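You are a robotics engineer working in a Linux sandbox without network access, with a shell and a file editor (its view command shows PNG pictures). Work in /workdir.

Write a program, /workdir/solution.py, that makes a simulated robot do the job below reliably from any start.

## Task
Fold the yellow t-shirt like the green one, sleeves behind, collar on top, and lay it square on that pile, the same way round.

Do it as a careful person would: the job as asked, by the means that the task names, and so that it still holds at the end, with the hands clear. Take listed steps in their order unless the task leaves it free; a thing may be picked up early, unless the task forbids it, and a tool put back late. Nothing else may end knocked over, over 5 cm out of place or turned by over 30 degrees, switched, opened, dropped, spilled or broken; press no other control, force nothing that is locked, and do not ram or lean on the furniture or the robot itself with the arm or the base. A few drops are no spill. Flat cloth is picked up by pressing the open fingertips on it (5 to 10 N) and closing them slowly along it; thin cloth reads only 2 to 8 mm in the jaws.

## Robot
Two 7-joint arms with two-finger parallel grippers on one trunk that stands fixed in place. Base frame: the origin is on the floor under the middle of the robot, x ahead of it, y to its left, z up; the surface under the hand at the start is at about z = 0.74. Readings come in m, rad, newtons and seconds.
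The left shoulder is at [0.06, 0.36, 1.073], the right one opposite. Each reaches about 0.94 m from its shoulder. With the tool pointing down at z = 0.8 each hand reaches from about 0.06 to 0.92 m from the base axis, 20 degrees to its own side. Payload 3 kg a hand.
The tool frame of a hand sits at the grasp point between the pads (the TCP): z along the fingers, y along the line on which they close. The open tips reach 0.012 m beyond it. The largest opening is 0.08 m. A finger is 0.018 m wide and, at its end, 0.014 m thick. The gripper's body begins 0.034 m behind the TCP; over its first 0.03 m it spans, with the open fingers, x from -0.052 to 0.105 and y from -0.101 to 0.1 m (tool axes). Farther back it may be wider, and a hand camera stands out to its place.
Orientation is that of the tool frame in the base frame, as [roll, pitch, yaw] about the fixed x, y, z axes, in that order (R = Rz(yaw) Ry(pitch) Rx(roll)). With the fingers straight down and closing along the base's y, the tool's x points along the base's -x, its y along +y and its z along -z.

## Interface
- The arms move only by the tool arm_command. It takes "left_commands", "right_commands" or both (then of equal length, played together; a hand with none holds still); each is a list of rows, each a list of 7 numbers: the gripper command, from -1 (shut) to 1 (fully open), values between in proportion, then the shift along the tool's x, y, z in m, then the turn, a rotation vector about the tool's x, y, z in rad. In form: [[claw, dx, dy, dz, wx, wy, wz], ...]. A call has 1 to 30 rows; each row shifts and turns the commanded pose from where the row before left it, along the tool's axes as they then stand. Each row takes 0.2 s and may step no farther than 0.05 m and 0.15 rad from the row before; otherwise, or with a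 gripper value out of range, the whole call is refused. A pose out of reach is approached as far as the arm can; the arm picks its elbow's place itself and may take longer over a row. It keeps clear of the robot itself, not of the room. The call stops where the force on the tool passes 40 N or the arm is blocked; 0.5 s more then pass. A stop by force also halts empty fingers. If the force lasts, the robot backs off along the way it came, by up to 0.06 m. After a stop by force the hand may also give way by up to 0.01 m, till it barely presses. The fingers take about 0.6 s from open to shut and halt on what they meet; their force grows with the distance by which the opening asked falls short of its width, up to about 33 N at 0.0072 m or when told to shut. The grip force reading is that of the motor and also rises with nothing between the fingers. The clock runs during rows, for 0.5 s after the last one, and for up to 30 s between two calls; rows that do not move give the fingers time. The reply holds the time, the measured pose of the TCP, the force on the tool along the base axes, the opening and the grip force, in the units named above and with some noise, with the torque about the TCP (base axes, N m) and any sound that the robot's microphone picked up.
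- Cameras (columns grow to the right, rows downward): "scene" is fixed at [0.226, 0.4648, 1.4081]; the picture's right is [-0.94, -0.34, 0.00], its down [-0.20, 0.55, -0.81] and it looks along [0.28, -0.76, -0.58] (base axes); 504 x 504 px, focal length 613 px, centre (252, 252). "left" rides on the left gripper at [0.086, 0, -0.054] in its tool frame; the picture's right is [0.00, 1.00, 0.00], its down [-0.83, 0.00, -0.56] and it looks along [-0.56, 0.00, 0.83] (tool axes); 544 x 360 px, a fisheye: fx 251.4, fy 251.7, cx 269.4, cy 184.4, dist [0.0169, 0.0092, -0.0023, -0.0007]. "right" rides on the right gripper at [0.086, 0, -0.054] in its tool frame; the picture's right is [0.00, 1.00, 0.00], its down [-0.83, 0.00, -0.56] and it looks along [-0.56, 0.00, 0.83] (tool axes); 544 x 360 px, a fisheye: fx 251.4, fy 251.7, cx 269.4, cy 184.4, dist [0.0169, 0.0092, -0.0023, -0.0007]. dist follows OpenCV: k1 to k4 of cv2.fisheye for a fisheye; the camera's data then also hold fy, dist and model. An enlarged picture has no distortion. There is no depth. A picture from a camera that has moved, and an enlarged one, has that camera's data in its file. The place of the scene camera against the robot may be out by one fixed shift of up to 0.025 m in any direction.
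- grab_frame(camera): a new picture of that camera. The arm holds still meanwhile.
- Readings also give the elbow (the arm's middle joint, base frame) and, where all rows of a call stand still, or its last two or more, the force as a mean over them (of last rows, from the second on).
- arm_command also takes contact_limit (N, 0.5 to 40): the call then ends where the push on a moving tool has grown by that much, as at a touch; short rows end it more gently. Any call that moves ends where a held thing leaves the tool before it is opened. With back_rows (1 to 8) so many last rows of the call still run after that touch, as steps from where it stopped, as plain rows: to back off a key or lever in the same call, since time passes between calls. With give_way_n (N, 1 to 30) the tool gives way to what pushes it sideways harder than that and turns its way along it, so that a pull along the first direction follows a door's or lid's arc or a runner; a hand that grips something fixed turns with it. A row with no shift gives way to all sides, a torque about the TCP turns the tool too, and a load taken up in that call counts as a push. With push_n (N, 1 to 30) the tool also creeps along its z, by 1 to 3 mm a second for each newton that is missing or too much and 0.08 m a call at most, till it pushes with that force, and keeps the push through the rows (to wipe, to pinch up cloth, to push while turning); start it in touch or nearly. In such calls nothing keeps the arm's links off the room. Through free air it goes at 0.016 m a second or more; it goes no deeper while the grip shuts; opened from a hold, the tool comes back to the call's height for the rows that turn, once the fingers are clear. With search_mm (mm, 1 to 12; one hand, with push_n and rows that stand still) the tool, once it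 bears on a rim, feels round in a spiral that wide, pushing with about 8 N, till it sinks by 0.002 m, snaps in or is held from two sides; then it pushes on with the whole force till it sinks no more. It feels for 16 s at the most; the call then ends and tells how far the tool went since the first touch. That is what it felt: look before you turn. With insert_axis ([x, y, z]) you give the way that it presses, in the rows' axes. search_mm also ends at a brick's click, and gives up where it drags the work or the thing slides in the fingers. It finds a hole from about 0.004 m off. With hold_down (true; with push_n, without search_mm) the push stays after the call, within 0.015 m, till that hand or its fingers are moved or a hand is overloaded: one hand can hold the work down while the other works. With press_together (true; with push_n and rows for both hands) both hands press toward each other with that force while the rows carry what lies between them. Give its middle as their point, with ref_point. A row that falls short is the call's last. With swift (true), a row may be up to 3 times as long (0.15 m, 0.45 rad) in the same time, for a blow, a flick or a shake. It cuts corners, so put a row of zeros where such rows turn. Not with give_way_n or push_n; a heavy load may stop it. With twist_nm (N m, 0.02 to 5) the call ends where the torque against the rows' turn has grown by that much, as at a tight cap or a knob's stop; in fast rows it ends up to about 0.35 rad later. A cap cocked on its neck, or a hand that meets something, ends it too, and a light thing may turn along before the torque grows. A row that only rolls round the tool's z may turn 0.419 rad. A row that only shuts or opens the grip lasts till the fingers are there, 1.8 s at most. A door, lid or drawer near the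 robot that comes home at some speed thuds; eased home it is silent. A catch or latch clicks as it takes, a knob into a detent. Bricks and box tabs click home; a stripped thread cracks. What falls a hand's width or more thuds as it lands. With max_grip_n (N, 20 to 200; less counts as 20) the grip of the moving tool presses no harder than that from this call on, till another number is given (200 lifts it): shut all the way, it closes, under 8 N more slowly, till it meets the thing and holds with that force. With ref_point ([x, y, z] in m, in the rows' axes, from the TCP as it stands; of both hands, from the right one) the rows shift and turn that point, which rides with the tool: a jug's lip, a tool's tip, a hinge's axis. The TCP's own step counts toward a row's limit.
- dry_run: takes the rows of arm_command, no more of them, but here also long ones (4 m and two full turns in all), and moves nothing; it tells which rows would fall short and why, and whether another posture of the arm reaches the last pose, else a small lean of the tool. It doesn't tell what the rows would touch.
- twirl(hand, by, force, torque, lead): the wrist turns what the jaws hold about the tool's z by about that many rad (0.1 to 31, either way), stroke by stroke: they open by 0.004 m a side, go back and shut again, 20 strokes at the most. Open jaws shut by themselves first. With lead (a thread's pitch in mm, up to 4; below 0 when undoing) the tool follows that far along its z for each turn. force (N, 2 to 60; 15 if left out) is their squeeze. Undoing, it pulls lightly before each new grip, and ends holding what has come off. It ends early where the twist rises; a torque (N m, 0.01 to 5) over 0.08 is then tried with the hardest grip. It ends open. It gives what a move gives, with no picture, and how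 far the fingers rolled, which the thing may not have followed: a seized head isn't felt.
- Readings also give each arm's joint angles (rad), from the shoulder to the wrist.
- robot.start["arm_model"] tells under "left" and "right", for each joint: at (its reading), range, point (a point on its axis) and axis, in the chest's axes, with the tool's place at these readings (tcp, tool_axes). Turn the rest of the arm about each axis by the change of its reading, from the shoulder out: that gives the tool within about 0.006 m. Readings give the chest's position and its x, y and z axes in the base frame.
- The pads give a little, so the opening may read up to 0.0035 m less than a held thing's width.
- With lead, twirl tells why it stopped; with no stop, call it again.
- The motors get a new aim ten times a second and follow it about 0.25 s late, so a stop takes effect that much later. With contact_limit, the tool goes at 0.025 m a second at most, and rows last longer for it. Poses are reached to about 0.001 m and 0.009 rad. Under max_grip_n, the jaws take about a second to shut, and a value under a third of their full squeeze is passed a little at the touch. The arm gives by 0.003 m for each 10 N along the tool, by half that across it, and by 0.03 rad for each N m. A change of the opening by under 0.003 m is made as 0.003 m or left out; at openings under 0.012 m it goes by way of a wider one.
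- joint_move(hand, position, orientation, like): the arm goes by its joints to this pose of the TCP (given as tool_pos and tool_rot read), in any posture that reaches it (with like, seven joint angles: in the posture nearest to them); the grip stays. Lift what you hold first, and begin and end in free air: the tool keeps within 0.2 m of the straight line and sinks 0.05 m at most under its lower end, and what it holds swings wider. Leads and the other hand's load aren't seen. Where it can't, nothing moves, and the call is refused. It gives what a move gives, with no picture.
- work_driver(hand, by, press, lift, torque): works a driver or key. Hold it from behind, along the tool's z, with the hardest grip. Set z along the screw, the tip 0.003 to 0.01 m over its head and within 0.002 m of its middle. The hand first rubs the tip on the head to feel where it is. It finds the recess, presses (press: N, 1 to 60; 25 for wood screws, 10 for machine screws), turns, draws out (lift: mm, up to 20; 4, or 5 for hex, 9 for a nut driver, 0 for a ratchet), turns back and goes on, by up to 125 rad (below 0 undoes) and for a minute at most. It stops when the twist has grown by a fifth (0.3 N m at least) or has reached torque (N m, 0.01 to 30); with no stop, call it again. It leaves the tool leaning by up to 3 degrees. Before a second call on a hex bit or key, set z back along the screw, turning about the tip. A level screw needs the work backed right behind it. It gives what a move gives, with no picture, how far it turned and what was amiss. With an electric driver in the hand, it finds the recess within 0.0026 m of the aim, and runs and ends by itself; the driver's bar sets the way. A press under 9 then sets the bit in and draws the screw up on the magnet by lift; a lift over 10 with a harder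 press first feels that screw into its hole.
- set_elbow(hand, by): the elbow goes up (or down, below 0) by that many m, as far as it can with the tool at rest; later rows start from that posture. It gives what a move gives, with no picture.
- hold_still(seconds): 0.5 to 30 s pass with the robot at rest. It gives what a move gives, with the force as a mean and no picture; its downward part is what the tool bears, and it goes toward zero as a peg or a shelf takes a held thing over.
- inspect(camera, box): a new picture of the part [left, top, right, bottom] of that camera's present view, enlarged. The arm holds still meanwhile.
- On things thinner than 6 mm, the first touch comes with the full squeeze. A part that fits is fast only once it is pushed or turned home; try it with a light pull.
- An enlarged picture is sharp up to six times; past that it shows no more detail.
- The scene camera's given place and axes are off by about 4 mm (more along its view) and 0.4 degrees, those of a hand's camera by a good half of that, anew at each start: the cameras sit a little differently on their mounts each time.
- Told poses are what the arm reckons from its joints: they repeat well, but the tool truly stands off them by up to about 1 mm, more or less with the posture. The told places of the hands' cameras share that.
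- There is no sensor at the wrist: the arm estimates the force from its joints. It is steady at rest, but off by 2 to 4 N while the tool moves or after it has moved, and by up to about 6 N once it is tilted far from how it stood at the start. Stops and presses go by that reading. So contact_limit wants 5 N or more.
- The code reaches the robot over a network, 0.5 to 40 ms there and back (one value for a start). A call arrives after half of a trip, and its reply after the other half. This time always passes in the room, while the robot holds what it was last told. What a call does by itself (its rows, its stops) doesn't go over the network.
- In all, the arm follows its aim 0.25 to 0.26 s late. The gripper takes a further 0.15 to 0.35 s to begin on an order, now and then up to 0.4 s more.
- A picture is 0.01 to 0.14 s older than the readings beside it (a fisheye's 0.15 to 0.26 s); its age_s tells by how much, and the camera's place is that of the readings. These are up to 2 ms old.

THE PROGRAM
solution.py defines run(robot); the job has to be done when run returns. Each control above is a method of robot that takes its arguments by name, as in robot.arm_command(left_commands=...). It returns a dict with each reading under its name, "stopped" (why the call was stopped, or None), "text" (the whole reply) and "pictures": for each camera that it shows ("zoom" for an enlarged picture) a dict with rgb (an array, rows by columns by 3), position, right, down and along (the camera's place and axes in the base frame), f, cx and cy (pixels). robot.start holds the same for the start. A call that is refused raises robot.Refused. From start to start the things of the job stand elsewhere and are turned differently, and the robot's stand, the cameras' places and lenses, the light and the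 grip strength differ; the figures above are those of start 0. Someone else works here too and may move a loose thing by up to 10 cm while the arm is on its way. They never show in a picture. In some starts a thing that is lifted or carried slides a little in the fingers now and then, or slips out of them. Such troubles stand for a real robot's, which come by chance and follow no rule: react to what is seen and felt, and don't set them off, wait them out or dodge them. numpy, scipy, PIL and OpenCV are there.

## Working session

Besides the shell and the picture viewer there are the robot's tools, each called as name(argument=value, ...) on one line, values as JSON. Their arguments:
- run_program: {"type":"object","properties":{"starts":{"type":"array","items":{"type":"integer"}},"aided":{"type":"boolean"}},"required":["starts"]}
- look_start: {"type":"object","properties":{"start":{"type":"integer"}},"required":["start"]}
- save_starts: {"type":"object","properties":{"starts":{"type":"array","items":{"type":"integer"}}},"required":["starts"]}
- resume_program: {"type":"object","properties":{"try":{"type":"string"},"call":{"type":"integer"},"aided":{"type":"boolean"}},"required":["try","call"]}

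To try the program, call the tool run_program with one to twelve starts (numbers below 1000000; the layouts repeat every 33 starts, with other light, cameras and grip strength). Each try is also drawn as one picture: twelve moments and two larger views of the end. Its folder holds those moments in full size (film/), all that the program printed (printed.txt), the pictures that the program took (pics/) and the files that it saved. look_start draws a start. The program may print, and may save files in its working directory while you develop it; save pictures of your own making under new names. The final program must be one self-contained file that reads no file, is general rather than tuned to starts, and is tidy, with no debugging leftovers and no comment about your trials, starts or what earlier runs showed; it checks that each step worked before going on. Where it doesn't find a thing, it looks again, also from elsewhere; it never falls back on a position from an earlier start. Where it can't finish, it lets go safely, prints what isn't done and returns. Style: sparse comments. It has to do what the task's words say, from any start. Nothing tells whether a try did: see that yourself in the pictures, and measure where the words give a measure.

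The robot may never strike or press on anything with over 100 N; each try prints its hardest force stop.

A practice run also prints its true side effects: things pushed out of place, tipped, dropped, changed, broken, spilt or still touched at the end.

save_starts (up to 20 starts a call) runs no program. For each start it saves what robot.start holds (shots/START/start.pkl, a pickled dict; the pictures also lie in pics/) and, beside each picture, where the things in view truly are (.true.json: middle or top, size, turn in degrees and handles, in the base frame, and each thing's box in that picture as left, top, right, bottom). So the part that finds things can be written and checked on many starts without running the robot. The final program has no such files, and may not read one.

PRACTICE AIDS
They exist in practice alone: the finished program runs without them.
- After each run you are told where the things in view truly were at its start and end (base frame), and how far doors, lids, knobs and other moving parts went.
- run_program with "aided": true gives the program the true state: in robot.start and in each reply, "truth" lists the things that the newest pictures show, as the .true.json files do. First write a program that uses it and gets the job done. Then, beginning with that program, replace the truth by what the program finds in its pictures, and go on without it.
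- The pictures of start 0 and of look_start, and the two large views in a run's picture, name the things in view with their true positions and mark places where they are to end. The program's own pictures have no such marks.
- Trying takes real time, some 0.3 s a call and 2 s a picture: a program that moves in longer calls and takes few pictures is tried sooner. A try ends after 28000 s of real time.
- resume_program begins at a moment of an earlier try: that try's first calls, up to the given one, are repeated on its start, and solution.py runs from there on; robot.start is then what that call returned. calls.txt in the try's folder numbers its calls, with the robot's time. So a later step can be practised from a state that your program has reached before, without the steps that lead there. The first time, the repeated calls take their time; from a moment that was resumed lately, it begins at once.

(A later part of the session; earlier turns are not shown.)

```bash
cd /workdir; sed -n 420,860p dev/sol.py
```

```text
        uv = project(pic, points).clip(0, size)
        lo, hi = np.maximum(uv.min(0) - 14, 0), np.minimum(uv.max(0) + 14, size)
        return self.picture(h, [*lo, *hi], tag) if (hi - lo).min() > 40 else pic


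# ---------------------------------------------------------------- pictures

def project(pic, points):
    d = np.asarray(points, float) - pic["position"]
    x, y, z = d @ pic["right"], d @ pic["down"], d @ pic["along"]
    if pic.get("model") == "fisheye":
        r = np.hypot(x, y) + 1e-12
        t = np.arctan2(r, z)
        s = np.where(t < 1.05, t * np.polyval([*pic["dist"][::-1], 1], t * t) / r, 1e6)
    else:
        s = np.where(z > 1e-3, 1 / np.maximum(z, 1e-3), 1e6)
    return np.stack([pic["cx"] + pic["f"] * x * s, pic["cy"] + pic.get("fy", pic["f"]) * y * s], -1)


def at_height(xy, z):
    return np.concatenate([xy, np.full(np.shape(xy)[:-1] + (1,), z)], -1)


def resample(pic, xy, z):
    uv = project(pic, at_height(xy, z)).clip(-9, 9999).astype(np.float32)
    return cv2.remap(pic["rgb"], uv[..., 0], uv[..., 1], cv2.INTER_LINEAR)


def to_px(p):
    return (np.array([X1, Y1]) - p)[..., ::-1] / RES


def biggest(m):
    n, labels, stats, _ = cv2.connectedComponentsWithStats(m.astype(np.uint8))
    return labels == 1 + np.argmax(stats[1:, 4]) if n > 1 else labels > 0


def opened(m, k):
    return cv2.morphologyEx(m.astype(np.uint8), cv2.MORPH_OPEN, np.ones((k, k), np.uint8)) > 0


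def area(m):
    return m.sum() * RES ** 2


def outline(m):
    c = max(cv2.findContours(m.astype(np.uint8), cv2.RETR_EXTERNAL, cv2.CHAIN_APPROX_NONE)[0], key=len)[:, 0]
    return GRID[c[:, 1], c[:, 0]]


def colours(pic, z):
    """Masks on the top view at that height; the table's wood is the reference for the colour cast."""
    f = np.log(cv2.GaussianBlur(resample(pic, GRID, z).astype(np.float32), (0, 0), 0.8) + 2)
    gr, bl, lum = f[..., 1] - f[..., 0], f[..., 2] - f[..., :2].mean(-1), f[..., 1]
    woody = (gr > -0.4) & (gr < 0) & (bl > -0.62) & (bl < -0.15) & (lum > 3.5)
    if woody.sum() < 100:
        raise Trouble("the table is not in view")
    gr, bl = gr - np.median(gr[woody]), bl - np.median(bl[woody])
    return dict(yellow=(bl < -0.36) & (gr > -0.27) & (gr < 0.1), green=(gr > 0.4) & (bl < 0.68), blueness=bl,
                wood=(np.abs(bl) < 0.25) & (np.abs(gr) < 0.12) & (lum > 2.5))


def cloth_mask(pics, z=TABLE + 0.006):
    seen = [colours(p, z) for p in pics]
    m = np.any([s["yellow"] for s in seen], 0) & ~np.any([opened(s["wood"], 2) for s in seen], 0)
    return ndimage.binary_fill_holes(biggest(opened(m, 3)))


def depth_map(m):
    """Distance from the outline, positive inside."""
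    inside, outside = (cv2.distanceTransform(k.astype(np.uint8), cv2.DIST_L2, 5) for k in (m, ~m))
    return RES * np.where(m, inside - 0.5, 0.5 - outside)


def sample(image, p):
    uv = to_px(p)
    return ndimage.map_coordinates(image, [uv[..., 1], uv[..., 0]], order=1, mode="nearest")


def filled(polygon):
    return cv2.fillPoly(np.zeros(GRID.shape[:2], np.uint8), [np.round(16 * to_px(polygon)).astype(np.int32)], 1, shift=4) > 0


def rim(polygon, step=0.005):
    """Points along a polygon and their outward normals."""
    points, normals = [], []
    sign = -np.sign(cv2.contourArea(polygon.astype(np.float32), True))
    for a, b in zip(polygon, np.roll(polygon, -1, 0)):
        n = int(round(norm(b - a) / step))
        points += [a + (b - a) * (k + 0.5) / n for k in range(n)]
        normals += [sign * perp(unit(b - a))] * n
    return np.array(points), np.array(normals)


def folded(*sides):
    """The pattern with these sides folded in."""
    return np.c_[PATTERN[:, 0], PATTERN[:, 1].clip(-FOLD if -1 in sides else -1, FOLD if 1 in sides else 1)]


def fit_pattern(m, part, near=None, pattern=PATTERN):
    """The pose in which that stretch of the pattern shares most outline with the mask, and how much."""
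    depth, shape = depth_map(m), depth_map(filled(pattern + [0.4, 0]))
    points, normals = rim(pattern)
    kept = (points[:, 0] >= part[0]) & (points[:, 0] < part[1])
    points, normals = points[kept], normals[kept]
    cloth = GRID[::5, ::5][m[::5, ::5]]
    inside = GRID[::15, ::15][shape[::15, ::15] > 0.015] - [0.4, 0]
    inside = inside[(inside[:, 0] > part[0] - 0.08) & (inside[:, 0] < part[1] + 0.08) & (np.abs(inside[:, 1]) < 0.13)]

    def score(origins, angle, band):
        axes = Frame([0, 0], angle).axes
        inner, outer = (np.clip(sample(depth, origins[:, None] + (points + s * band * normals) @ axes) / band, -1, 1) for s in (-1, 1))
        stray = np.clip(-sample(shape, (cloth - origins[:, None]) @ axes.T + [0.4, 0]) / 0.02, 0, 1)
        bare = np.clip(-sample(depth, origins[:, None] + inside @ axes) / 0.02, 0, 1)
        return (np.clip((inner - outer) / 2, 0, 1) ** 2).mean(1) - stray.mean(1) - bare.mean(1)

    C = outline(m)
    N = (np.roll(C, -4, 0) - np.roll(C, 4, 0))[::3]
    N = np.sign(cv2.contourArea(C.astype(np.float32), True)) * np.c_[N[:, 1], -N[:, 0]] / (norm(N)[:, None] + 1e-9)
    guesses = []
    for angle in np.radians(np.arange(0, 360, 5)) if near is None else near + np.radians(np.arange(-24, 25, 4)):
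        axes = Frame([0, 0], angle).axes
        i, j = np.nonzero(N @ (normals @ axes).T > 0.94)
        votes = np.histogram2d(*(C[::3][i] - (points @ axes)[j]).T, bins=[np.arange(-0.3, 1.6, 0.01), np.arange(-1.1, 1.2, 0.01)])[0]
        votes = cv2.GaussianBlur(votes, (0, 0), 0.8)
        peaks = np.argwhere((votes == cv2.dilate(votes, np.ones((3, 3)))) & (votes >= 0.4 * votes.max()))
        origins = peaks[np.argsort(-votes[tuple(peaks.T)])[:8]] * 0.01 + [-0.295, -1.095]
        s = score(origins, angle, 0.012)
        guesses.append((s.max(), *origins[s.argmax()], angle))
    simplex = np.vstack([np.zeros(3), np.diag([0.008, 0.008, 0.04])])
    best = min((minimize(lambda v: -score(v[None, :2], v[2], 0.008)[0], guess[1:], method="Nelder-Mead",
                         options=dict(initial_simplex=guess[1:] + simplex, xatol=1e-3, fatol=2e-3))
                for guess in sorted(guesses)[-8:]), key=lambda fit: fit.fun)
    return Frame(best.x[:2], best.x[2]), -best.fun


def misfit(m, polygon, margin=0.012):
    """Area of the polygon that the cloth leaves bare, and of cloth outside it."""
    depth = depth_map(filled(polygon))
    return area(~m & (depth > margin)), area(m & (depth < -margin))


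def neckline(pics, F, z=TABLE + 0.005):
    """How far from the middle line the stitches of the deep front neckline lie, or None if they do not show."""
    r, a = np.meshgrid(np.arange(0.04, 0.088, 0.001), np.linspace(-1.1, 1.1, 120), indexing="ij")
    shifts = np.linspace(-0.028, 0.028, 15)
    scores = np.zeros(len(shifts))
    for pic in pics:
        for k, shift in enumerate(shifts):
            rgb = resample(pic, F.out(np.stack([0.012 + r * np.cos(a), shift + r * np.sin(a)], -1)), z)
            lum = ndimage.gaussian_filter1d(np.log(rgb[..., :2].mean(-1) + 4).reshape(len(r), -1, 4).mean(-1), 1.0, axis=0)
            dark = (np.minimum(lum[:-10], lum[10:]) - lum[5:-5]).clip(-0.03, 0.04)
            total = dark[:, 0]
            for column in dark.T[1:]:
                total = column + np.maximum(total, ndimage.maximum_filter1d(total, 3) - 0.015)
            scores[k] = max(scores[k], total.max() / dark.shape[1])
    weight = (scores - scores.max() + 0.006).clip(0)
    note("   neck", scores.max(), weight @ shifts / weight.sum())  #D
    return weight @ shifts / weight.sum() if scores.max() > 0.025 else None


def rectangle(m):
    """The frame of the rectangle round the mask, along its longer side, and its size."""
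    C = outline(m)
    centre, size, angle = cv2.minAreaRect((1000 * C).astype(np.float32))
    F = Frame(np.array(centre) / 1000, np.radians(angle + 90 * (size[1] > size[0])))
    Q, size = F.into(C), np.sort(size)[::-1] / 1000
    sides = [Q[(np.abs(Q[:, 0]) < 0.35 * size[0]) & (k * Q[:, 1] > 0.3 * size[1])] for k in (1, -1)]
    slope = np.mean([np.polyfit(*q.T, 1)[0] if len(q) > 20 else 0 for q in sides])
    return Frame(F.origin, F.angle + slope), size


def pile_frame(m):
    """The frame of a folded shirt, pointing to the end that has the notch of the collar."""
    F, size = rectangle(m)
    if np.abs(size / 2 - PILE).max() > 0.02:
        return None
    s, t = F.into(GRID[m]).T
    notch = [(k * s)[np.abs(np.abs(t) - 0.05) < 0.012].max() - (k * s)[np.abs(t) < 0.012].max() for k in (1, -1)]
    note("   pile", F.origin, np.degrees(F.angle), size, "notch", np.array(notch))  #D
    F = Frame(F.origin, F.angle + np.pi * (notch[1] > notch[0]))
    return Frame(F.out([0.005, 0]), F.angle)


# ---------------------------------------------------------------- the workplace

class Site:
    """The table's near edge (x) and its edge by the wall (y), the other things on it, and the pile."""

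    def __init__(self, g):
        for x, z in ((0.40, 1.22), (0.55, 1.25), (0.48, 1.1)):
            g.hurry({"left": ([x, 0.12, z + 0.03], down()), "right": ([x + 0.02, -0.26, z], down())})
            seen = [colours(g.picture(h, tag="site"), TABLE) for h in HANDS]
            yellow, wood, green = (np.any([s[k] for s in seen], 0) for k in ("yellow", "wood", "green"))
            shirt, pile = biggest(opened(yellow, 3)), biggest(opened(green, 5))
            if area(shirt) > 0.01 and area(pile) > 0.02:
                break
        else:
            raise Trouble("the shirt or the pile is not in view")
        x, y = GRID[:, 0, 0], GRID[0, :, 1]
        bare = opened(seen[0]["wood"] | shirt | pile, 3)
        self.edge = x[biggest((bare[:, (y > -0.15) & (y < 0.35)].mean(1) > 0.6)[:, None])[:, 0]].min()
        share = (wood & (np.abs(seen[0]["blueness"]) < 0.15) | pile)[(x > self.edge + 0.02) & (x < self.edge + 0.5)].mean(0)
        self.wall = g.wall = y[biggest(((share > 0.4) | (y > GRID[pile][:, 1].mean()))[:, None])[:, 0]].min()
        other = opened(~seen[0]["wood"] & ~ndimage.binary_dilation(shirt, iterations=12), 4)
        other &= (GRID[..., 0] > self.edge + 0.03) & (GRID[..., 0] < min(self.edge + 0.55, 0.9)) & (GRID[..., 1] > 0.15)
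        self.high = GRID[other][:, 1].min(initial=0.5)
        self.pile = Frame(GRID[seen[1]["green"] & pile].mean(0) if area(seen[1]["green"] & pile) > 0.02 else GRID[pile].mean(0), 0)
        self.shirt = GRID[shirt].mean(0)
        self.home = None  # where the pile stood, once it has been slid
        self.line = max(self.edge + 0.16, 0.48)
        note("site", self.edge, self.wall, self.high, self.pile.origin, self.shirt)  #D

    @property
    def low(self):
        return corners(self.pile)[:, 1].max() + 0.012

    def free(self, p, R, width):
        """Whether a hand at this pose is clear of the table, the pile and the wall."""
        finger = width / 2 + 0.035
        hull = p + np.vstack([BODY, [[0, finger, -0.02], [0, -finger, -0.02]]]) @ R.T
        floor = np.where(off_pile(self.pile, hull[:, :2]) < 0.012, PILE_TOP, TABLE)
        return (hull[:, 2] > floor + 0.003).all() and hull[:, 1].min() > self.wall + 0.01


def over_pile(g, site, shift=(0, 0), z=1.12):
    """Takes the right hand above the pile and returns a close-up of it."""
    c = site.pile.origin + shift
    if g.pos("left")[1] < c[1] + 0.45 or g.pos("left")[2] < 1.0:
        g.hurry({"left": ([0.48, max(c[1] + 0.5, 0.25), 1.2], outward("left"), 1.0)})
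    x = np.clip(c[0], 0.45, 0.68)
    g.swing([x, max(c[1] + 0.05, site.wall + 0.2), z], down(-1.5), [0, -0.2, 0.1, 2.1, 0.2, 1.2, 1.5])
    box = c + np.array([[a, b] for a in (-0.2, 0.2) for b in (-0.27, 0.2)])
    return g.close_up("right", g.picture("right", tag="pile"), at_height(box, TABLE), "pile")


def find_pile(g, site):
    for shift, z in (((0, 0), 1.12), ((0, 0.08), 1.25), ((0.1, 0.05), 1.25), ((-0.1, 0.05), 1.25)):
        pic = over_pile(g, site, shift, z)
        m = biggest(opened(colours(pic, PILE_TOP - 0.004)["green"], 5))
        pile = pile_frame(m) if m.any() else None
        if pile:
            site.pile = pile
            step = np.gradient(np.median(colours(pic, TABLE)["blueness"][np.abs(GRID[:, 0, 0] - pile.origin[0]) < 0.1], 0))
            step[np.abs(GRID[0, :, 1] - site.wall) > 0.025] = 0
            if step.max() > 0.03 and pile.origin[1] < site.wall + 0.25:
                site.wall = g.wall = GRID[0, step.argmax(), 1]
            note("pile", pile.origin, np.degrees(pile.angle), "wall", site.wall, step.max(), [(t["centre"][:2], t["yaw"] + 90) for t in g.robot.grab_frame(camera="right").get("truth") or [] if "folded" in t["name"]])  #D
            return
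    raise Trouble("the pile is not in view")


def view(g, site, tag=""):
    """Looks at the shirt with both hands; returns its mask and the close-ups."""
    x, y = site.shirt
    for x, y, z in ((x, y, 1.17), (x, y, 1.27), (0.55, -0.15, 1.27), (0.55, 0.2, 1.27)):
        y = np.clip(y, site.wall + 0.38, 0.25)
        g.hurry({h: ([np.clip(x, 0.48, 0.62), y + SIDE[h] * 0.17, z], outward(h), 1.0) for h in HANDS})
        g.untwist()
        pics = [g.picture(h, tag=tag) for h in HANDS]
        m = cloth_mask(pics)
        if area(m) > 0.012:
            pics = [g.close_up(h, pic, at_height(outline(m), TABLE), tag) for h, pic in zip(HANDS, pics)]
            m = cloth_mask(pics)
            site.shirt = GRID[m].mean(0)
            g.log(tag)  #D
            return m, pics
    raise Trouble("the shirt is not in view")


# ---------------------------------------------------------------- handling cloth

def pinch_pose(site, h, p, across, prefer, width=BITE, floor=TABLE):
    """The tool rotation that closes most nearly along `across` at p, or None."""
    p = np.array([*p, floor + 0.016])
    azimuth = heading(p - shoulder(h))
    options = []
    for skew in (0, 0.35, -0.35, 0.7, -0.7, 1.2, -1.2):
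        for yaw in heading(across) + skew + np.pi * np.arange(-2.5, 3):
            if -3.5 < SIDE[h] * (yaw - azimuth) < 1.7:
                options += [(3 * abs(skew) + abs(wrap(yaw - prefer)) + 2 * abs(tilt), yaw, tilt)
                            for tilt in (0, 0.12, -0.12, 0.24, -0.24, 0.36, -0.36, 0.48, 0.6)]
    for _, yaw, tilt in sorted(options):
        R = down(yaw, tilt)
        if CRAMP < span(h, p, R) < STRETCH - 0.003 and site.free(p, R, width):
            return R


def pinch(g, spots, width=BITE, top=TABLE + 0.002):
    """Presses the open fingers on {hand: (xy, rotation)} and shuts them; tells whether all hold cloth."""
    claw = claw_of(width)
    g.hurry({h: ([*p, top + 0.12], R, claw) for h, (p, R) in spots.items()})
    g.route({h: ([*p, top + 0.05],) for h, (p, R) in spots.items()},
            {h: ([*p, top + TIP + 0.008 * abs(R[2, 0])],) for h, (p, R) in spots.items()} | {"rows": 3}, {"rows": 2}, slack=0.03)
    g.log("  near")  #D
    press = {} if all(4.5 < g.now[h + "_force"][2] < 10 for h in spots) else dict(push_n=6.0)
    rows = [[float(c), 0, 0, 0, 0, 0, 0] for c in np.linspace(claw, -1, round(width / 0.009))]
    g.call("arm_command", **{h + "_commands": rows for h in spots}, **press)
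    g.claw.update({h: -1.0 for h in spots})
    g.log("  shut" + "*" * len(press))  #D
    if all(g.holds(h) for h in spots):
        return True
    release(g, spots)
    return False


def release(g, hands, shift=(0, 0)):
    opening = {h: (None, None, claw_of(0.025)) for h in hands} | {"rows": 3}
    g.route(opening, *[{h: (g.pos(h) + [*shift, rise],) for h in hands} for rise in (0.012, 0.08)], slack=0.04)


def line_spots(site, P):
    """Pinches at P[0] (left) and P[1] (right) that close across the line between them, or None."""
    spots = {h: (p, pinch_pose(site, h, p, perp(q - p), heading(q - p))) for h, p, q in zip(HANDS, P, P[::-1])}
    if P[:, 0].min() > site.edge + 0.012 and all(R is not None for _, R in spots.values()):
        return spots


def lay_path(site, start, P, length):
    """The legs that lift the cloth from `start`, shake it, and draw it down to P so that it trails behind by `length`."""
    centre, facing, gap = stance(start)
    end, final, taut = stance(P)
    way = np.sign(length)

    def at(back, height, roll=0.0):
        return pair(end - way * back * toward(final), TABLE + 0.022 + height, final, taut, way * roll, (0, 0))
    middle = np.clip(end - way * (abs(length) + 0.045) * toward(final), [0.5, site.low + 0.17], [0.6, 0.2])
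    top = TABLE + abs(length) + 0.05
    rise = [pair(centre + k * (middle - centre), z, facing + k * (final - facing), gap + k * (taut - gap), 0, (0, 0))
            for k, z in ((0.1, 0.86), (0.4, (0.86 + top) / 2), (0.7, top - 0.04), (1, top))]
    shake = [pair(middle + ahead * toward(final), top + up, final, taut - slack, 0, (0, 0)) | {"speed": 0.55}
             for ahead, up, slack in ((0.04, -0.04, 0.06), (-0.03, 0.04, 0))]
    return rise, shake, [at(abs(length) + 0.045, abs(length) + 0.012), at(0.09, 0.06), at(0.03, 0.008, 0.2), at(0.01, 0, 0.3)]


def shake_and_lay(g, site, P, length, shakes=2):
    """Hangs the shirt from both hands, shakes it out, lays it down and lets go."""
    rise, shake, lay = lay_path(site, np.array([g.pos(h)[:2] for h in HANDS]), P, length)
    g.route(*rise, *shake * shakes, speed=0.3, spin=1.6, slack=0.04)
    g.log("  hung")  #D
    check_hold(g, HANDS)
    g.route(lay[0], {"rows": 2}, *lay[1:], slack=0.04)
    g.log("  laid")  #D
    ahead = toward(stance(P)[1])
    site.shirt = P.mean(0) - length / 2 * ahead
    release(g, HANDS, 0.015 * np.sign(length) * ahead)


def check_hold(g, hands):
    if not all(g.holds(h) for h in hands):
        raise Trouble("the cloth slipped out")


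def let_go(g, site):
    """Lays whatever is held on the free part of the table and lifts the open hands."""
    held = [h for h in HANDS if g.holds(h)]
    shut = [h for h in HANDS if g.claw[h] == -1]
    steps = []
    if held and max(g.pos(h)[2] for h in held) > 0.85:
        mid = np.mean([g.pos(h) for h in held], 0)
        x, y, drop = site.line, (site.low + site.high) / 2, min(g.pos(h)[2] for h in shut) - 0.80
        legs = [{h: (g.pos(h) + [x + dx - mid[0], y - mid[1], dz],) for h in shut} for dx, dz in ((0.1, 0), (-0.08, -drop))]
        steps.append(lambda: g.route(*legs, slack=0.1))
        site.shirt = np.array([x, y])
    apart = 0.04 * unit(g.pos("left") - g.pos("right"))
    steps += [lambda: g.route({h: (None, None, claw_of(0.04)) for h in HANDS} | {"rows": 3}),
              lambda: g.route({h: (g.pos(h) + 0.06 * UP,) for h in HANDS}, slack=0.1),
              lambda: g.route({h: (g.pos(h) + SIDE[h] * apart * (g.pos(h)[1] > site.wall + 0.25),) for h in HANDS}, slack=0.1)]
    steps += [lambda h=h: g.route({h: ([*g.pos(h)[:2], max(g.pos(h)[2], 0.9)],)}, {h: ([0.5, 0.22 * SIDE[h], 1.12],)}, slack=0.1)
              for h in HANDS * 2] + [g.tuck_right]
    for step in steps:
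        try:
            step()
        except Trouble:
            pass


# ---------------------------------------------------------------- from the heap to an open shirt

def tip_spot(site, h, m, rank, inset):
    """Where and how to pinch the point of the outline that ranks highest among those in reach."""
    C, P = outline(m)[::2], GRID[m]
    for tip in C[np.argsort(-rank(C))]:
        way = unit(tip - P[norm(P - tip) < 0.045].mean(0))
        p = tip - inset * way
        floor = PILE_TOP if off_pile(site.pile, p) < 0.02 else TABLE
        if p[0] > site.edge + 0.015 and norm(p - shoulder(h)[:2]) < 0.89:
            R = pinch_pose(site, h, p, perp(way), -SIDE[h] * np.pi / 2, 0.042, floor)
            if R is not None:
                return p, R, floor
    raise Trouble("the shirt is out of reach")


def take_tip(g, site, h, m, rank, inset=0.014, thick=0.003):
    p, R, floor = tip_spot(site, h, m, rank, inset)
    return pinch(g, {h: (p, R)}, 0.042, floor + thick)


def string_out(g, site):
    """Shakes out what the left hand holds and draws it along the table."""
    x, y0 = site.line, site.low + 0.06
    y1 = min(y0 + 0.55, site.high - 0.06)
    top, p = TABLE + 0.54, g.pos("left")
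    shake = [{"left": ([x, y0 + 0.1, z],), "speed": 0.6} for z in (top - 0.11, top, top - 0.11, top)]
    g.route({"left": (p + 0.12 * UP,)}, {"left": ([x, y0 + 0.1, top], outward("left")), "speed": 0.35}, *shake,
            {"left": ([x, y0, top - 0.03],)}, spin=2.0, slack=0.04)
    check_hold(g, ["left"])
    g.route({"left": ([x, y1 - 0.04, 0.80],), "speed": 0.3},
            {"left": ([x, y1, 0.775],), "right": ([x - 0.03, y1 - 0.42, 1.13], outward("right")), "speed": 0.4}, spin=2.0)
    site.shirt = np.array([x, y1 - 0.2])


def trail(g, site):
    """The mask of the strung-out shirt and the distance of its points from the left hand."""
    pic = g.picture("right", tag="trail")
    m = cloth_mask([pic])
    if area(m) < 0.008:
        raise Trouble("the shirt is not in view")
    hand = g.pos("left")[:2]
    return cloth_mask([g.close_up("right", pic, at_height(outline(m), TABLE), "trail")]), lambda P: norm(P - hand) * (P[:, 1] < hand[1])


def spread(g, site):
    """Lays out what both hands hold by its ends, drawing it away from the robot."""
    gap = norm(g.pos("left") - g.pos("right")) + 0.005
    x, y = np.clip(site.edge + 0.42, 0.74, 0.83), min((site.low + site.high) / 2, site.low + 0.32)
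    shake_and_lay(g, site, np.array([[x, y + gap / 2], [x, y - gap / 2]]), 0.29)


def unfold(g, site, m, attempt):
    """What trails farthest behind a held point is a corner; two such corners lie across the shirt."""
    g.tuck_right()
    way = toward(2.1 * attempt - 0.1)
    if not take_tip(g, site, "left", m, lambda C: C @ way, 0.018, 0.013):
        return
    for k in range(4):
        string_out(g, site)
        m, distance = trail(g, site)
        note("length", distance(outline(m)).max())  #D
        if distance(outline(m)).max() > (0.43, 0.39, 0.36, 0.3)[k]:
            break
```

```bash
cd /workdir; sed -n 860,1275p dev/sol.py
```

```text
            break
        release(g, ["left"])
        g.tuck_right()
        if not take_tip(g, site, "left", m, distance):
            return
    for inset in (0.014, 0.026):
        if take_tip(g, site, "right", m, distance, inset):
            return spread(g, site)
        g.hurry({"right": ([site.line - 0.03, g.pos("left")[1] - 0.42, 1.13], outward("right"))})
        m, distance = trail(g, site)
    release(g, ["left"])


# ---------------------------------------------------------------- laying it flat

def cloth_end(m, F, q, way):
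    """The point where the cloth ends, going from q along `way`, all in that frame."""
    steps = q + np.arange(0, 0.2, 0.001)[:, None] * way
    return steps[(sample(m.astype(float), F.out(steps)) > 0.5).argmin()]


def shoulder_spots(m, F, t):
    return np.array([cloth_end(m, F, [0.1, k * t], [-1, 0]) + [0.014, 0] for k in (1, -1)])


def hem_spots(m, F):
    Q, spots = F.into(GRID[m]), []
    for k in (1, -1):
        near = Q[np.argsort(norm(Q - HEM * [1, k]))[:1000]]
        spots.append(near[np.argmax(near @ [1, k])] - [0.013, 0.018 * k])
    return np.array(spots)


def plan_lay(g, site, source, grips, free, then):
    """Where to lay the shirt, held at one of these pairs of points, so that a pair of `then` can be pinched next."""
    origins = np.stack(np.meshgrid(np.arange(0.3, 0.95, 0.02), np.arange(-0.3, 0.5, 0.02)), -1).reshape(-1, 1, 2)
    options = []
    for held in grips:
        trail = free - held[0, 0]
        for angle in np.radians(np.arange(0, 360, 10)):
            axes = Frame([0, 0], angle).axes
            start, end, cloth, *spots = (origins + q @ axes for q in (held + [1.1 * trail, 0], held, PATTERN, *then))
            cost = (burden(start, 0.87) + burden(end, 0.86) + 2 * burden(np.array(spots), 0.79).min(0)
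                    + 10 * (site.edge + 0.05 - spots[0][..., 0].min(1)).clip(0) + 0.5 * (site.edge - cloth[..., 0].min(1)).clip(0)
                    + 5 * (site.low + 0.03 - cloth[..., 1].min(1)).clip(0) + 5 * (cloth[..., 1].max(1) - site.high + 0.03).clip(0))
            k = cost.argmin()
            options.append((cost[k], end[k], -trail * np.sign(held[0, 1]), angle, held))
    options.sort(key=lambda option: option[0])
    best = next((option for option in options[:14] if g.possible(*sum(lay_path(site, source, *option[1:3]), []))), options[0])
    note("  plan", best[0], best[1], best[2], np.degrees(best[3]))  #D
    return best[1:]


def hold_and_lay(g, site, F, Q, front):
    """Shakes the shirt out by the shoulders or by the hem at Q; returns its new heading and whether it is face up."""
    by_hem = Q[0, 0] > LENGTH / 2
    Q = min(Q, Q[::-1], key=lambda order: burden(F.out(order), 0.79))
    spots = line_spots(site, F.out(Q))
    if spots is None:
        return None
    gap = norm(Q[0] - Q[1])
    gap += np.clip(2 * HEM_CORNERS[0, 1] - gap, 0.004, 0.02) if by_hem else 0.004
    kept = np.c_[(HEM_CORNERS if by_hem else SHOULDERS)[:, 0], np.sign(Q[:, 1]) * gap / 2]
    grips = [kept * [1, 1 if front else -1]] if by_hem else [kept, kept * [1, -1]]
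    P, length, angle, held = plan_lay(g, site, F.out(Q), grips, *((0, [CREASE]) if by_hem else (LENGTH, [HEM_CORNERS, HEM_CORNERS[::-1]])))
    if pinch(g, spots):
        shake_and_lay(g, site, P, length)
        return angle, front == (held[0, 1] * kept[0, 1] > 0)
    return F.angle, front


def flatten(g, site, tries):
    """Gets the shirt flat and face up; returns the pinches on its near fold line."""
    laid, holds = None, []
    for attempt in tries:
        m, pics = view(g, site, "flat")
        top, top_fit = fit_pattern(m, TOP, laid and laid[0])
        angle = laid[0] if laid and top_fit < 0.6 else top.angle
        hem, hem_fit = fit_pattern(m, BOTTOM, angle)
        neck = neckline(pics, top)
        front = neck is not None or bool(laid) and laid[1] and (top_fit < 0.6 or holds[-1] == TOP)
        off = top.into(hem.out([LENGTH, 0])) - [LENGTH, 0]
        bare, stray = misfit(m, top.out(PATTERN))
        note("fit top", top_fit, top.origin, np.degrees(top.angle), "hem", hem_fit, np.degrees(hem.angle), "off", off, "area", area(m), "bare/stray", 1e4 * bare, 1e4 * stray, "front", front)  #D
        hem_open = hem_fit > 0.42 and abs(wrap(hem.angle - angle)) < 0.4 and area(m) > 0.105
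        aligned = hem_open and abs(wrap(hem.angle - top.angle)) < 0.15 and (np.abs(off) < [0.04, 0.035]).all()
        if aligned and neck is not None and top_fit > 0.55 and bare < 0.012 and top.axis[1] > 0:
            spots = line_spots(site, np.array([hem.out(CREASE[0]), top.out(CREASE[1] + [0, neck])]))
            if spots:
                return spots
        grips = [(TOP, top, shoulder_spots(m, top, (0.135, 0.115, 0.15)[holds.count(TOP) % 3]))] * int(top_fit > 0.5)
        if hem_open:
            grips.insert(0 if aligned or holds[-1:] == [TOP] else 1, (BOTTOM, hem, hem_spots(m, hem)))
        laid = None
        for part, F, Q in grips if len(holds) < 6 else []:
            note("  hold", part, Q)  #D
            laid = hold_and_lay(g, site, F, Q, front)
            if laid:
                holds.append(part)
                break
        else:
            unfold(g, site, m, attempt)
            holds = []
    raise Trouble("the shirt would not lie flat")


# ---------------------------------------------------------------- tucking the sides under

def tuck_near_side(g, site, spots):
    """Hangs the shirt by its near fold line; drawn toward the robot, it comes to lie on the short flap."""
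    gap = norm(spots["left"][0] - spots["right"][0]) + 0.008
    x, y = max(0.44, site.edge + 0.03), strip_place(site) + CREASE[1, 0]
    if not pinch(g, spots):
        raise Trouble("the near side could not be pinched")
    shake_and_lay(g, site, np.array([[x + FOLD - CREASE[0, 1], y + gap], [x, y]]), -FOLD - CUFF[1], 0)


def strip_sides(m, F, side, stations):
    return np.array([side * cloth_end(m, F, [s, 0], [0, side])[1] for s in stations])


def tuck_far_side(g, site):
    """Lifts the far fold line till its flap hangs free, and lays it down again on the flap."""
    for _ in range(3):
        m, pics = view(g, site, "one")
        F, score = fit_pattern(m, WHOLE, np.pi / 2, folded(1))
        neck = neckline(pics, F)
        stations = np.linspace(0.09, 0.37, 5)
        sides = strip_sides(m, F, 1, stations)
        bare, stray = misfit(m, F.out(folded(1)))
        note("one", score, F.origin, np.degrees(F.angle), "sides", sides, "bare/stray cm2", 1e4 * bare, 1e4 * stray)  #D
        if neck is None or np.abs(sides - FOLD).max() > 0.025 or bare > 0.008 or stray > 0.002:
            raise Trouble("the first fold is untidy")
        near = np.polyval(np.polyfit(stations, sides, 1), CREASE[:, 0])
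        widths = 2 * CREASE[:, 1]
        Q = np.c_[CREASE[:, 0], near - widths + 0.003]
        Q[0, 0] = cloth_end(m, F, [0.33, Q[0, 1]], [1, 0])[0] - LENGTH + CREASE[0, 0]
        spots = line_spots(site, F.out(Q))
        if spots is None:
            raise Trouble("the far side is out of reach")
        if pinch(g, spots):
            break
    else:
        raise Trouble("the far side could not be pinched")
    centre, facing, gap = stance(F.out(Q))

    def at(back, height, roll=0.0):
        legs = pair(centre, 0, facing, gap + 0.008, roll, (0, 0))
        return {h: ([*(p[:2] - (0.012 + k * back) * toward(facing)), TABLE + 0.022 + k * height], R)
                for (h, (p, R, _)), k in zip(legs.items(), (0.85, 1))}
    g.route(at(0.02, 0.03), at(0.15, 0.145), {"rows": 3}, speed=0.15, slack=0.03)
    g.log("  up")  #D
    check_hold(g, HANDS)
    g.route(at(0.14, 0.125), at(0.065, 0.05, 0.1), at(0.018, 0.006, 0.25), at(0, 0, 0.3), speed=0.15, slack=0.03)
    g.log("  tucked")  #D
    site.shirt = F.out([LENGTH / 2, 0])
    release(g, HANDS, 0.015 * toward(facing))


def find_strip(g, site):
    """The frame of the strip on its middle line, and its mask."""
    m, pics = view(g, site, "strip")
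    F, score = fit_pattern(m, WHOLE, np.pi / 2, folded(1, -1))
    stations = np.linspace(0.07, 0.38, 5)
    near, far = (strip_sides(m, F, side, stations) for side in (1, -1))
    slope, offset = np.polyfit(stations, (near - far) / 2, 1)
    F = Frame(F.out([0, offset]), F.angle + slope)
    neck = neckline(pics, F, TABLE + 0.01)
    bare, stray = misfit(m, F.out(folded(1, -1)), 0.015)
    note("strip", score, F.origin, np.degrees(F.angle), "widths", near + far, "bare/stray cm2", 1e4 * bare, 1e4 * stray)  #D
    if neck is None or abs(neck) > 0.02 or np.abs(near + far - 2 * PILE[1]).max() > 0.03 or bare > 0.0015 or stray > 0.0006:
        raise Trouble("the side folds are untidy")
    return F, m


# ---------------------------------------------------------------- sliding the pile

def plan_stroke(site, goal):
    """The stroke that gets the pile nearest to the goal: hooking it toward the robot's middle, or pushing it away."""
    pile, angle = site.pile, facing_pile(site.pile)[0]
    need, options = goal - pile.origin, []
    for k in range(4):
        yaw, facing, hooked = angle - k % 2 * np.pi / 2, angle + k * np.pi / 2, k in (1, 2)
        R, gap = down(yaw, -0.2 if hooked else -0.38), (0.024, 0.017)[k % 2]
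        for skew in np.linspace(-0.4, 0.4, 17):
            way = toward(facing + skew)
            start = pile.origin - (PILE[k % 2] + gap) / np.cos(skew) * way
            clear = start[1] > site.wall + max(0.034, 0.135 * abs(np.cos(yaw))) and start[0] > 0.36
            if clear and need @ way > 0.012 and span("right", [*start, 0.763], R) < STRETCH + 0.012:
                options.append((start, way, need @ way, (gap - 0.011) / np.cos(skew), R, yaw, TABLE + (0.024 if hooked else 0.0175)))
    return max(options, key=lambda option: option[2], default=None)


def stroke(g, site, goal):
    """Slides the pile toward the goal with two fingertips on one of its sides; tells whether there was one to use."""
    plan = plan_stroke(site, goal)
    if plan is None:
        return False
    start, way, length, lead, R, yaw, z = plan
    note("stroke", start, way, length, np.degrees(yaw))  #D
    above = [start[0], max(start[1], site.wall + 0.16), 0.9]
    if start[1] < site.wall + 0.25:
        g.swing(above, R, [1.1, 0.7, -1.1, 2.3, 0.9, 0.7, -yaw - 0.6], -0.18)
    else:
        g.hurry({"right": ([*start, 1.0], R)}, {"right": (above,)})
    end = start + way * (length + lead)
    try:
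        g.spare_wall(g.plan([{"right": ([*p, z],)} for p in (start, end)], 0.2, 1)[0])
        g.route({"right": ([*start + [0, 0.02 * (start[1] < site.wall + 0.1)], 0.83], R, claw_of(0.07))}, speed=0.15)
        g.route({"right": ([*start, 0.81],)}, {"right": ([*start, z],)}, speed=0.05, spin=0.5, contact_limit=12)
        g.log("  down")  #D
        g.route({"right": ([*end, z],)}, speed=0.05, contact_limit=20)
        g.log("  slid")  #D
        site.pile = Frame(site.pile.origin + length * way, site.pile.angle)
        g.route({"right": (g.pos("right") + [*-0.015 * way, 0.006],)})
    except Trouble:
        pass
    x, y, _ = g.pos("right")
    g.route({"right": ([x, y + 0.003, 0.87],)}, {"right": ([x, max(y, site.wall + 0.22), 0.92],)}, slack=0.03)
    return True


def facing_pile(pile):
    """The heading of the hands over the pile, and 1 where the collar lies that way."""
    way = 1 if pile.axis[0] > 0 else -1
    return heading(way * pile.axis), way


def laying(pile, gap):
    """Legs that hang the doubled strip beyond the pile's collar end and draw it over the pile."""
    angle, way = facing_pile(pile)
    return [pair(pile.out([s, 0]), PILE_TOP + height, angle, gap, way * roll, TILTS)
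            for s, height, roll in ((0.145, 0.25, -0.4), (0.135, 0.2, -0.4), (0.1, 0.185, -0.4), (-0.02, 0.068, -0.4),
                                    (-0.07, 0.036, -0.55), (-0.09, 0.026, -0.6))]


def strain(site, pile):
    """By how much the hands would be short of reach or of room at a pile in that place."""
    legs = laying(pile, 2 * (PILE[1] - INSET))
    return (max(0, *(span("left", *leg["left"][:2]) - STRETCH - 0.3 * (leg["left"][0][2] - PILE_TOP) for leg in legs))
            + max(0, *(site.wall + 0.2 - leg["right"][0][1] for leg in legs)))


def pile_goal(site, obstacle=None):
    """The nearest place for the pile that both hands reach and that is clear of the obstacle's points."""
    here = site.pile

    def cost(shift):
        pile = Frame(here.origin + shift, here.angle)
        over = max(0, min(site.edge + 0.005, corners(here)[:, 0].min()) - corners(pile)[:, 0].min())
        crowd = 0 if obstacle is None else max(0, 0.022 - off_pile(pile, obstacle).min())
        skew = abs(wrap(heading(shift) - facing_pile(here)[0] - np.pi / 2)) * shift.any()
        return norm(shift) + 10 * strain(site, pile) + 30 * (over + crowd) + 0.05 * (skew > 0.35)
    shifts = (np.array([a, b]) for a in 0.015 * np.arange(-12, 5) for b in 0.015 * np.arange(18))
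    return here.origin + min((v for v in shifts if v @ toward(facing_pile(here)[0] - 0.35) <= 0), key=cost)


def strip_place(site):
    """The y for the collar that leaves room for the pile."""
    low = max(site.low, corners(Frame(pile_goal(site), site.pile.angle))[:, 1].max() + 0.012)
    return min(max(low + 0.06, -0.1), site.high - 0.015 - LENGTH)


def fetch_pile(g, site, F):
    """Slides the pile into the reach of both hands; tells whether it had to."""
    obstacle = F.out(rim(np.array([[-0.045, 0.1], [LENGTH, 0.1], [LENGTH, -0.1], [-0.045, -0.1]]))[0])
    for k in range(5):
        meant = site.pile
        find_pile(g, site)
        if k == 0 and site.home:
            site.home = Frame(site.home.origin + site.pile.origin - meant.origin, site.home.angle)
        goal = pile_goal(site, obstacle)
        note("goal", goal, "strain", strain(site, site.pile))  #D
        if strain(site, site.pile) < 0.012 or k == 4:
            break
        site.home = site.home or site.pile
        if not stroke(g, site, goal):
            break
    if strain(site, site.pile) > 0.05:
        raise Trouble("the pile could not be brought within reach")


def find_stack(g, site):
    """The middle of the pile with whatever lies on it, or None."""
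    seen = colours(over_pile(g, site, z=1.2), PILE_TOP + 0.005)
    for m in (seen["green"], seen["green"] | seen["yellow"]):
        m = biggest(opened(m, 3))
        if area(m) > 0.03 and np.abs(rectangle(m)[1] / 2 - PILE).max() < 0.025:
            return rectangle(m)[0].origin


def return_pile(g, site):
    """Slides the pile back to where it stood; returns how far from there it ends."""
    if site.home is None:
        return 0.0
    first, before = site.pile, find_stack(g, site)
    for _ in range(4):
        if norm(site.home.origin - site.pile.origin) < 0.025 or not stroke(g, site, site.home.origin):
            break
        after = find_stack(g, site)
        if before is not None and after is not None:
            site.pile = Frame(first.origin + after - before, first.angle)
        note("back", site.pile.origin, "home", site.home.origin, before, after)  #D
    return norm(site.home.origin - site.pile.origin)


# ---------------------------------------------------------------- onto the pile

def lift_strip(g, site, F, P):
    """Lifts the strip by its middle, peeling the upper half off the table, and turns it to face the pile's way."""
    (centre, facing, gap), final = stance(P), facing_pile(site.pile)[0]
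    beside = np.array([np.clip(site.pile.origin[0] + 0.05, 0.55, 0.65), site.pile.origin[1] + 0.2])
    top = centre - 0.15 * F.axis
    g.route(*[pair(centre - along * F.axis, z, facing, gap + 0.004, 0, TILTS) for along, z in ((0.01, 0.79), (0.1, 0.9), (0.15, 0.97), (0.15, 1.02))],
            speed=0.15, slack=0.03)
    g.log("  hung")  #D
    [g.picture(h, tag="hung") for h in HANDS]  #D
    check_hold(g, HANDS)
    g.route(pair(beside, 1.12, final, gap + 0.004, 0, TILTS), speed=0.15, spin=0.7, slack=0.03)
    g.log("  turned")  #D


def take_middle(g, site):
    """Pinches all layers of the strip on both sides of its middle; returns its frame and the two points."""
    for _ in range(3):
        F, m = find_strip(g, site)
        Q = np.array([[MIDDLE, k * (strip_sides(m, F, k, [MIDDLE])[0] - INSET)] for k in (-1, 1)])
        P = F.out(Q)[::facing_pile(site.pile)[1]]
        centre, facing, gap = stance(P)
        note("  spots", Q)  #D
        approach = [pair(centre, 0.97, facing / 2, gap + 0.12, 0, TILTS, claw_of(0.064)), pair(centre, 0.87, facing, gap + 0.02, 0, TILTS)]
        g.hurry(*approach)
        if pinch(g, {h: (np.array(p[:2]), R) for h, (p, R, _) in pair(centre, 0, facing, gap, 0, TILTS).items()}, 0.064, TABLE + 0.002):
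            return F, P
        g.hurry(*approach[::-1])
    raise Trouble("the strip could not be pinched")


def stack(g, site):
    F, P = take_middle(g, site)
    lift_strip(g, site, F, P)
    seen = pile_frame(biggest(opened(np.any([colours(g.picture(h, tag="turned"), PILE_TOP - 0.004)["green"] for h in HANDS], 0), 5)))
    note("  pile seen", seen and seen.origin, site.pile.origin)  #D
    if seen and norm(seen.origin - site.pile.origin) > 0.018:
        if site.home:
            site.home = Frame(site.home.origin + seen.origin - site.pile.origin, site.home.angle)
        site.pile = seen
        if strain(site, seen) > 0.03:
            raise Trouble("the pile was moved out of reach")
    legs = laying(site.pile, norm(P[0] - P[1]) + 0.004)
    g.route(legs[0], {"rows": 3}, speed=0.12, spin=0.8, slack=0.03)
    check_hold(g, HANDS)
    [g.picture(h, tag="lower") for h in (*HANDS, "scene")]  #D
    g.route(*legs[1:], speed=0.1, slack=0.03)
    g.log("  upper")  #D
    [g.picture(h, tag="upper") for h in (*HANDS, "scene")]  #D
    site.shirt = site.pile.origin
    release(g, HANDS, -0.025 * site.pile.axis)
    g.hurry({"left": (g.pos("left") + [0, 0.2, 0.2],), "right": (g.pos("right") + [0, 0.04, 0.15],)})


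def flaw(g, site):
    """How far the packet's outline is from the pile's, at worst."""
    pic = over_pile(g, site, z=1.2)
    m = cloth_mask([pic], PILE_TOP + 0.012)
    if area(m) < 0.02:
        return 1.0
    Q = site.pile.into(GRID[m])
    edges = np.r_[Q.max(0) - PILE, -Q.min(0) - PILE]
    bare, stray = misfit(m, corners(site.pile), 0.02)
    neck = neckline([pic], Frame(site.pile.out([Q[:, 0].max(), 0]), site.pile.angle + np.pi), PILE_TOP + 0.02)
    note("packet edges", edges, "bare/stray", 1e4 * bare, 1e4 * stray, "neck", neck, [t for t in g.robot.grab_frame(camera="right").get("truth") or [] if "t-shirt" in t["name"]])  #D
    return max(np.abs(edges).max(), 0.03 * (bare > 0.001))


def fold_and_stack(g, site, tries):
    tuck_near_side(g, site, flatten(g, site, tries))
    tuck_far_side(g, site)
    fetch_pile(g, site, find_strip(g, site)[0])
    stack(g, site)
    if flaw(g, site) > 0.025:
        return  #D
        raise Trouble("the shirt does not lie square on the pile")


def run(robot):
    g = Rig(robot)
    try:
        site = Site(g)
        find_pile(g, site)
    except Trouble as why:
        print(f"Not done, nothing was touched: {why}.")
        return
    tries = iter(range(20))
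    problem = None
    for _ in range(8):
        try:
            fold_and_stack(g, site, tries)
            problem = None
            break
        except Trouble as why:
            problem = why
            note("TROUBLE", why)  #D
            let_go(g, site)
    return  #D
    try:
        off = return_pile(g, site)
        g.tuck_right()
        g.hurry({h: (None, None, 1.0) for h in HANDS} | {"left": ([0.4, 0.3, 1.2], outward("left"), 1.0)})
        if off > 0.04:
            print(f"Not done: the pile is {100 * off:.0f} cm from where it stood.")
    except Trouble as why:
        let_go(g, site)
        print(f"Not done: the pile may not be back in its place: {why}.")
    g.log("end")  #D
    print(f"Not done: the shirt is not folded on the pile: {problem}." if problem else "The shirt lies folded on the pile.")
```

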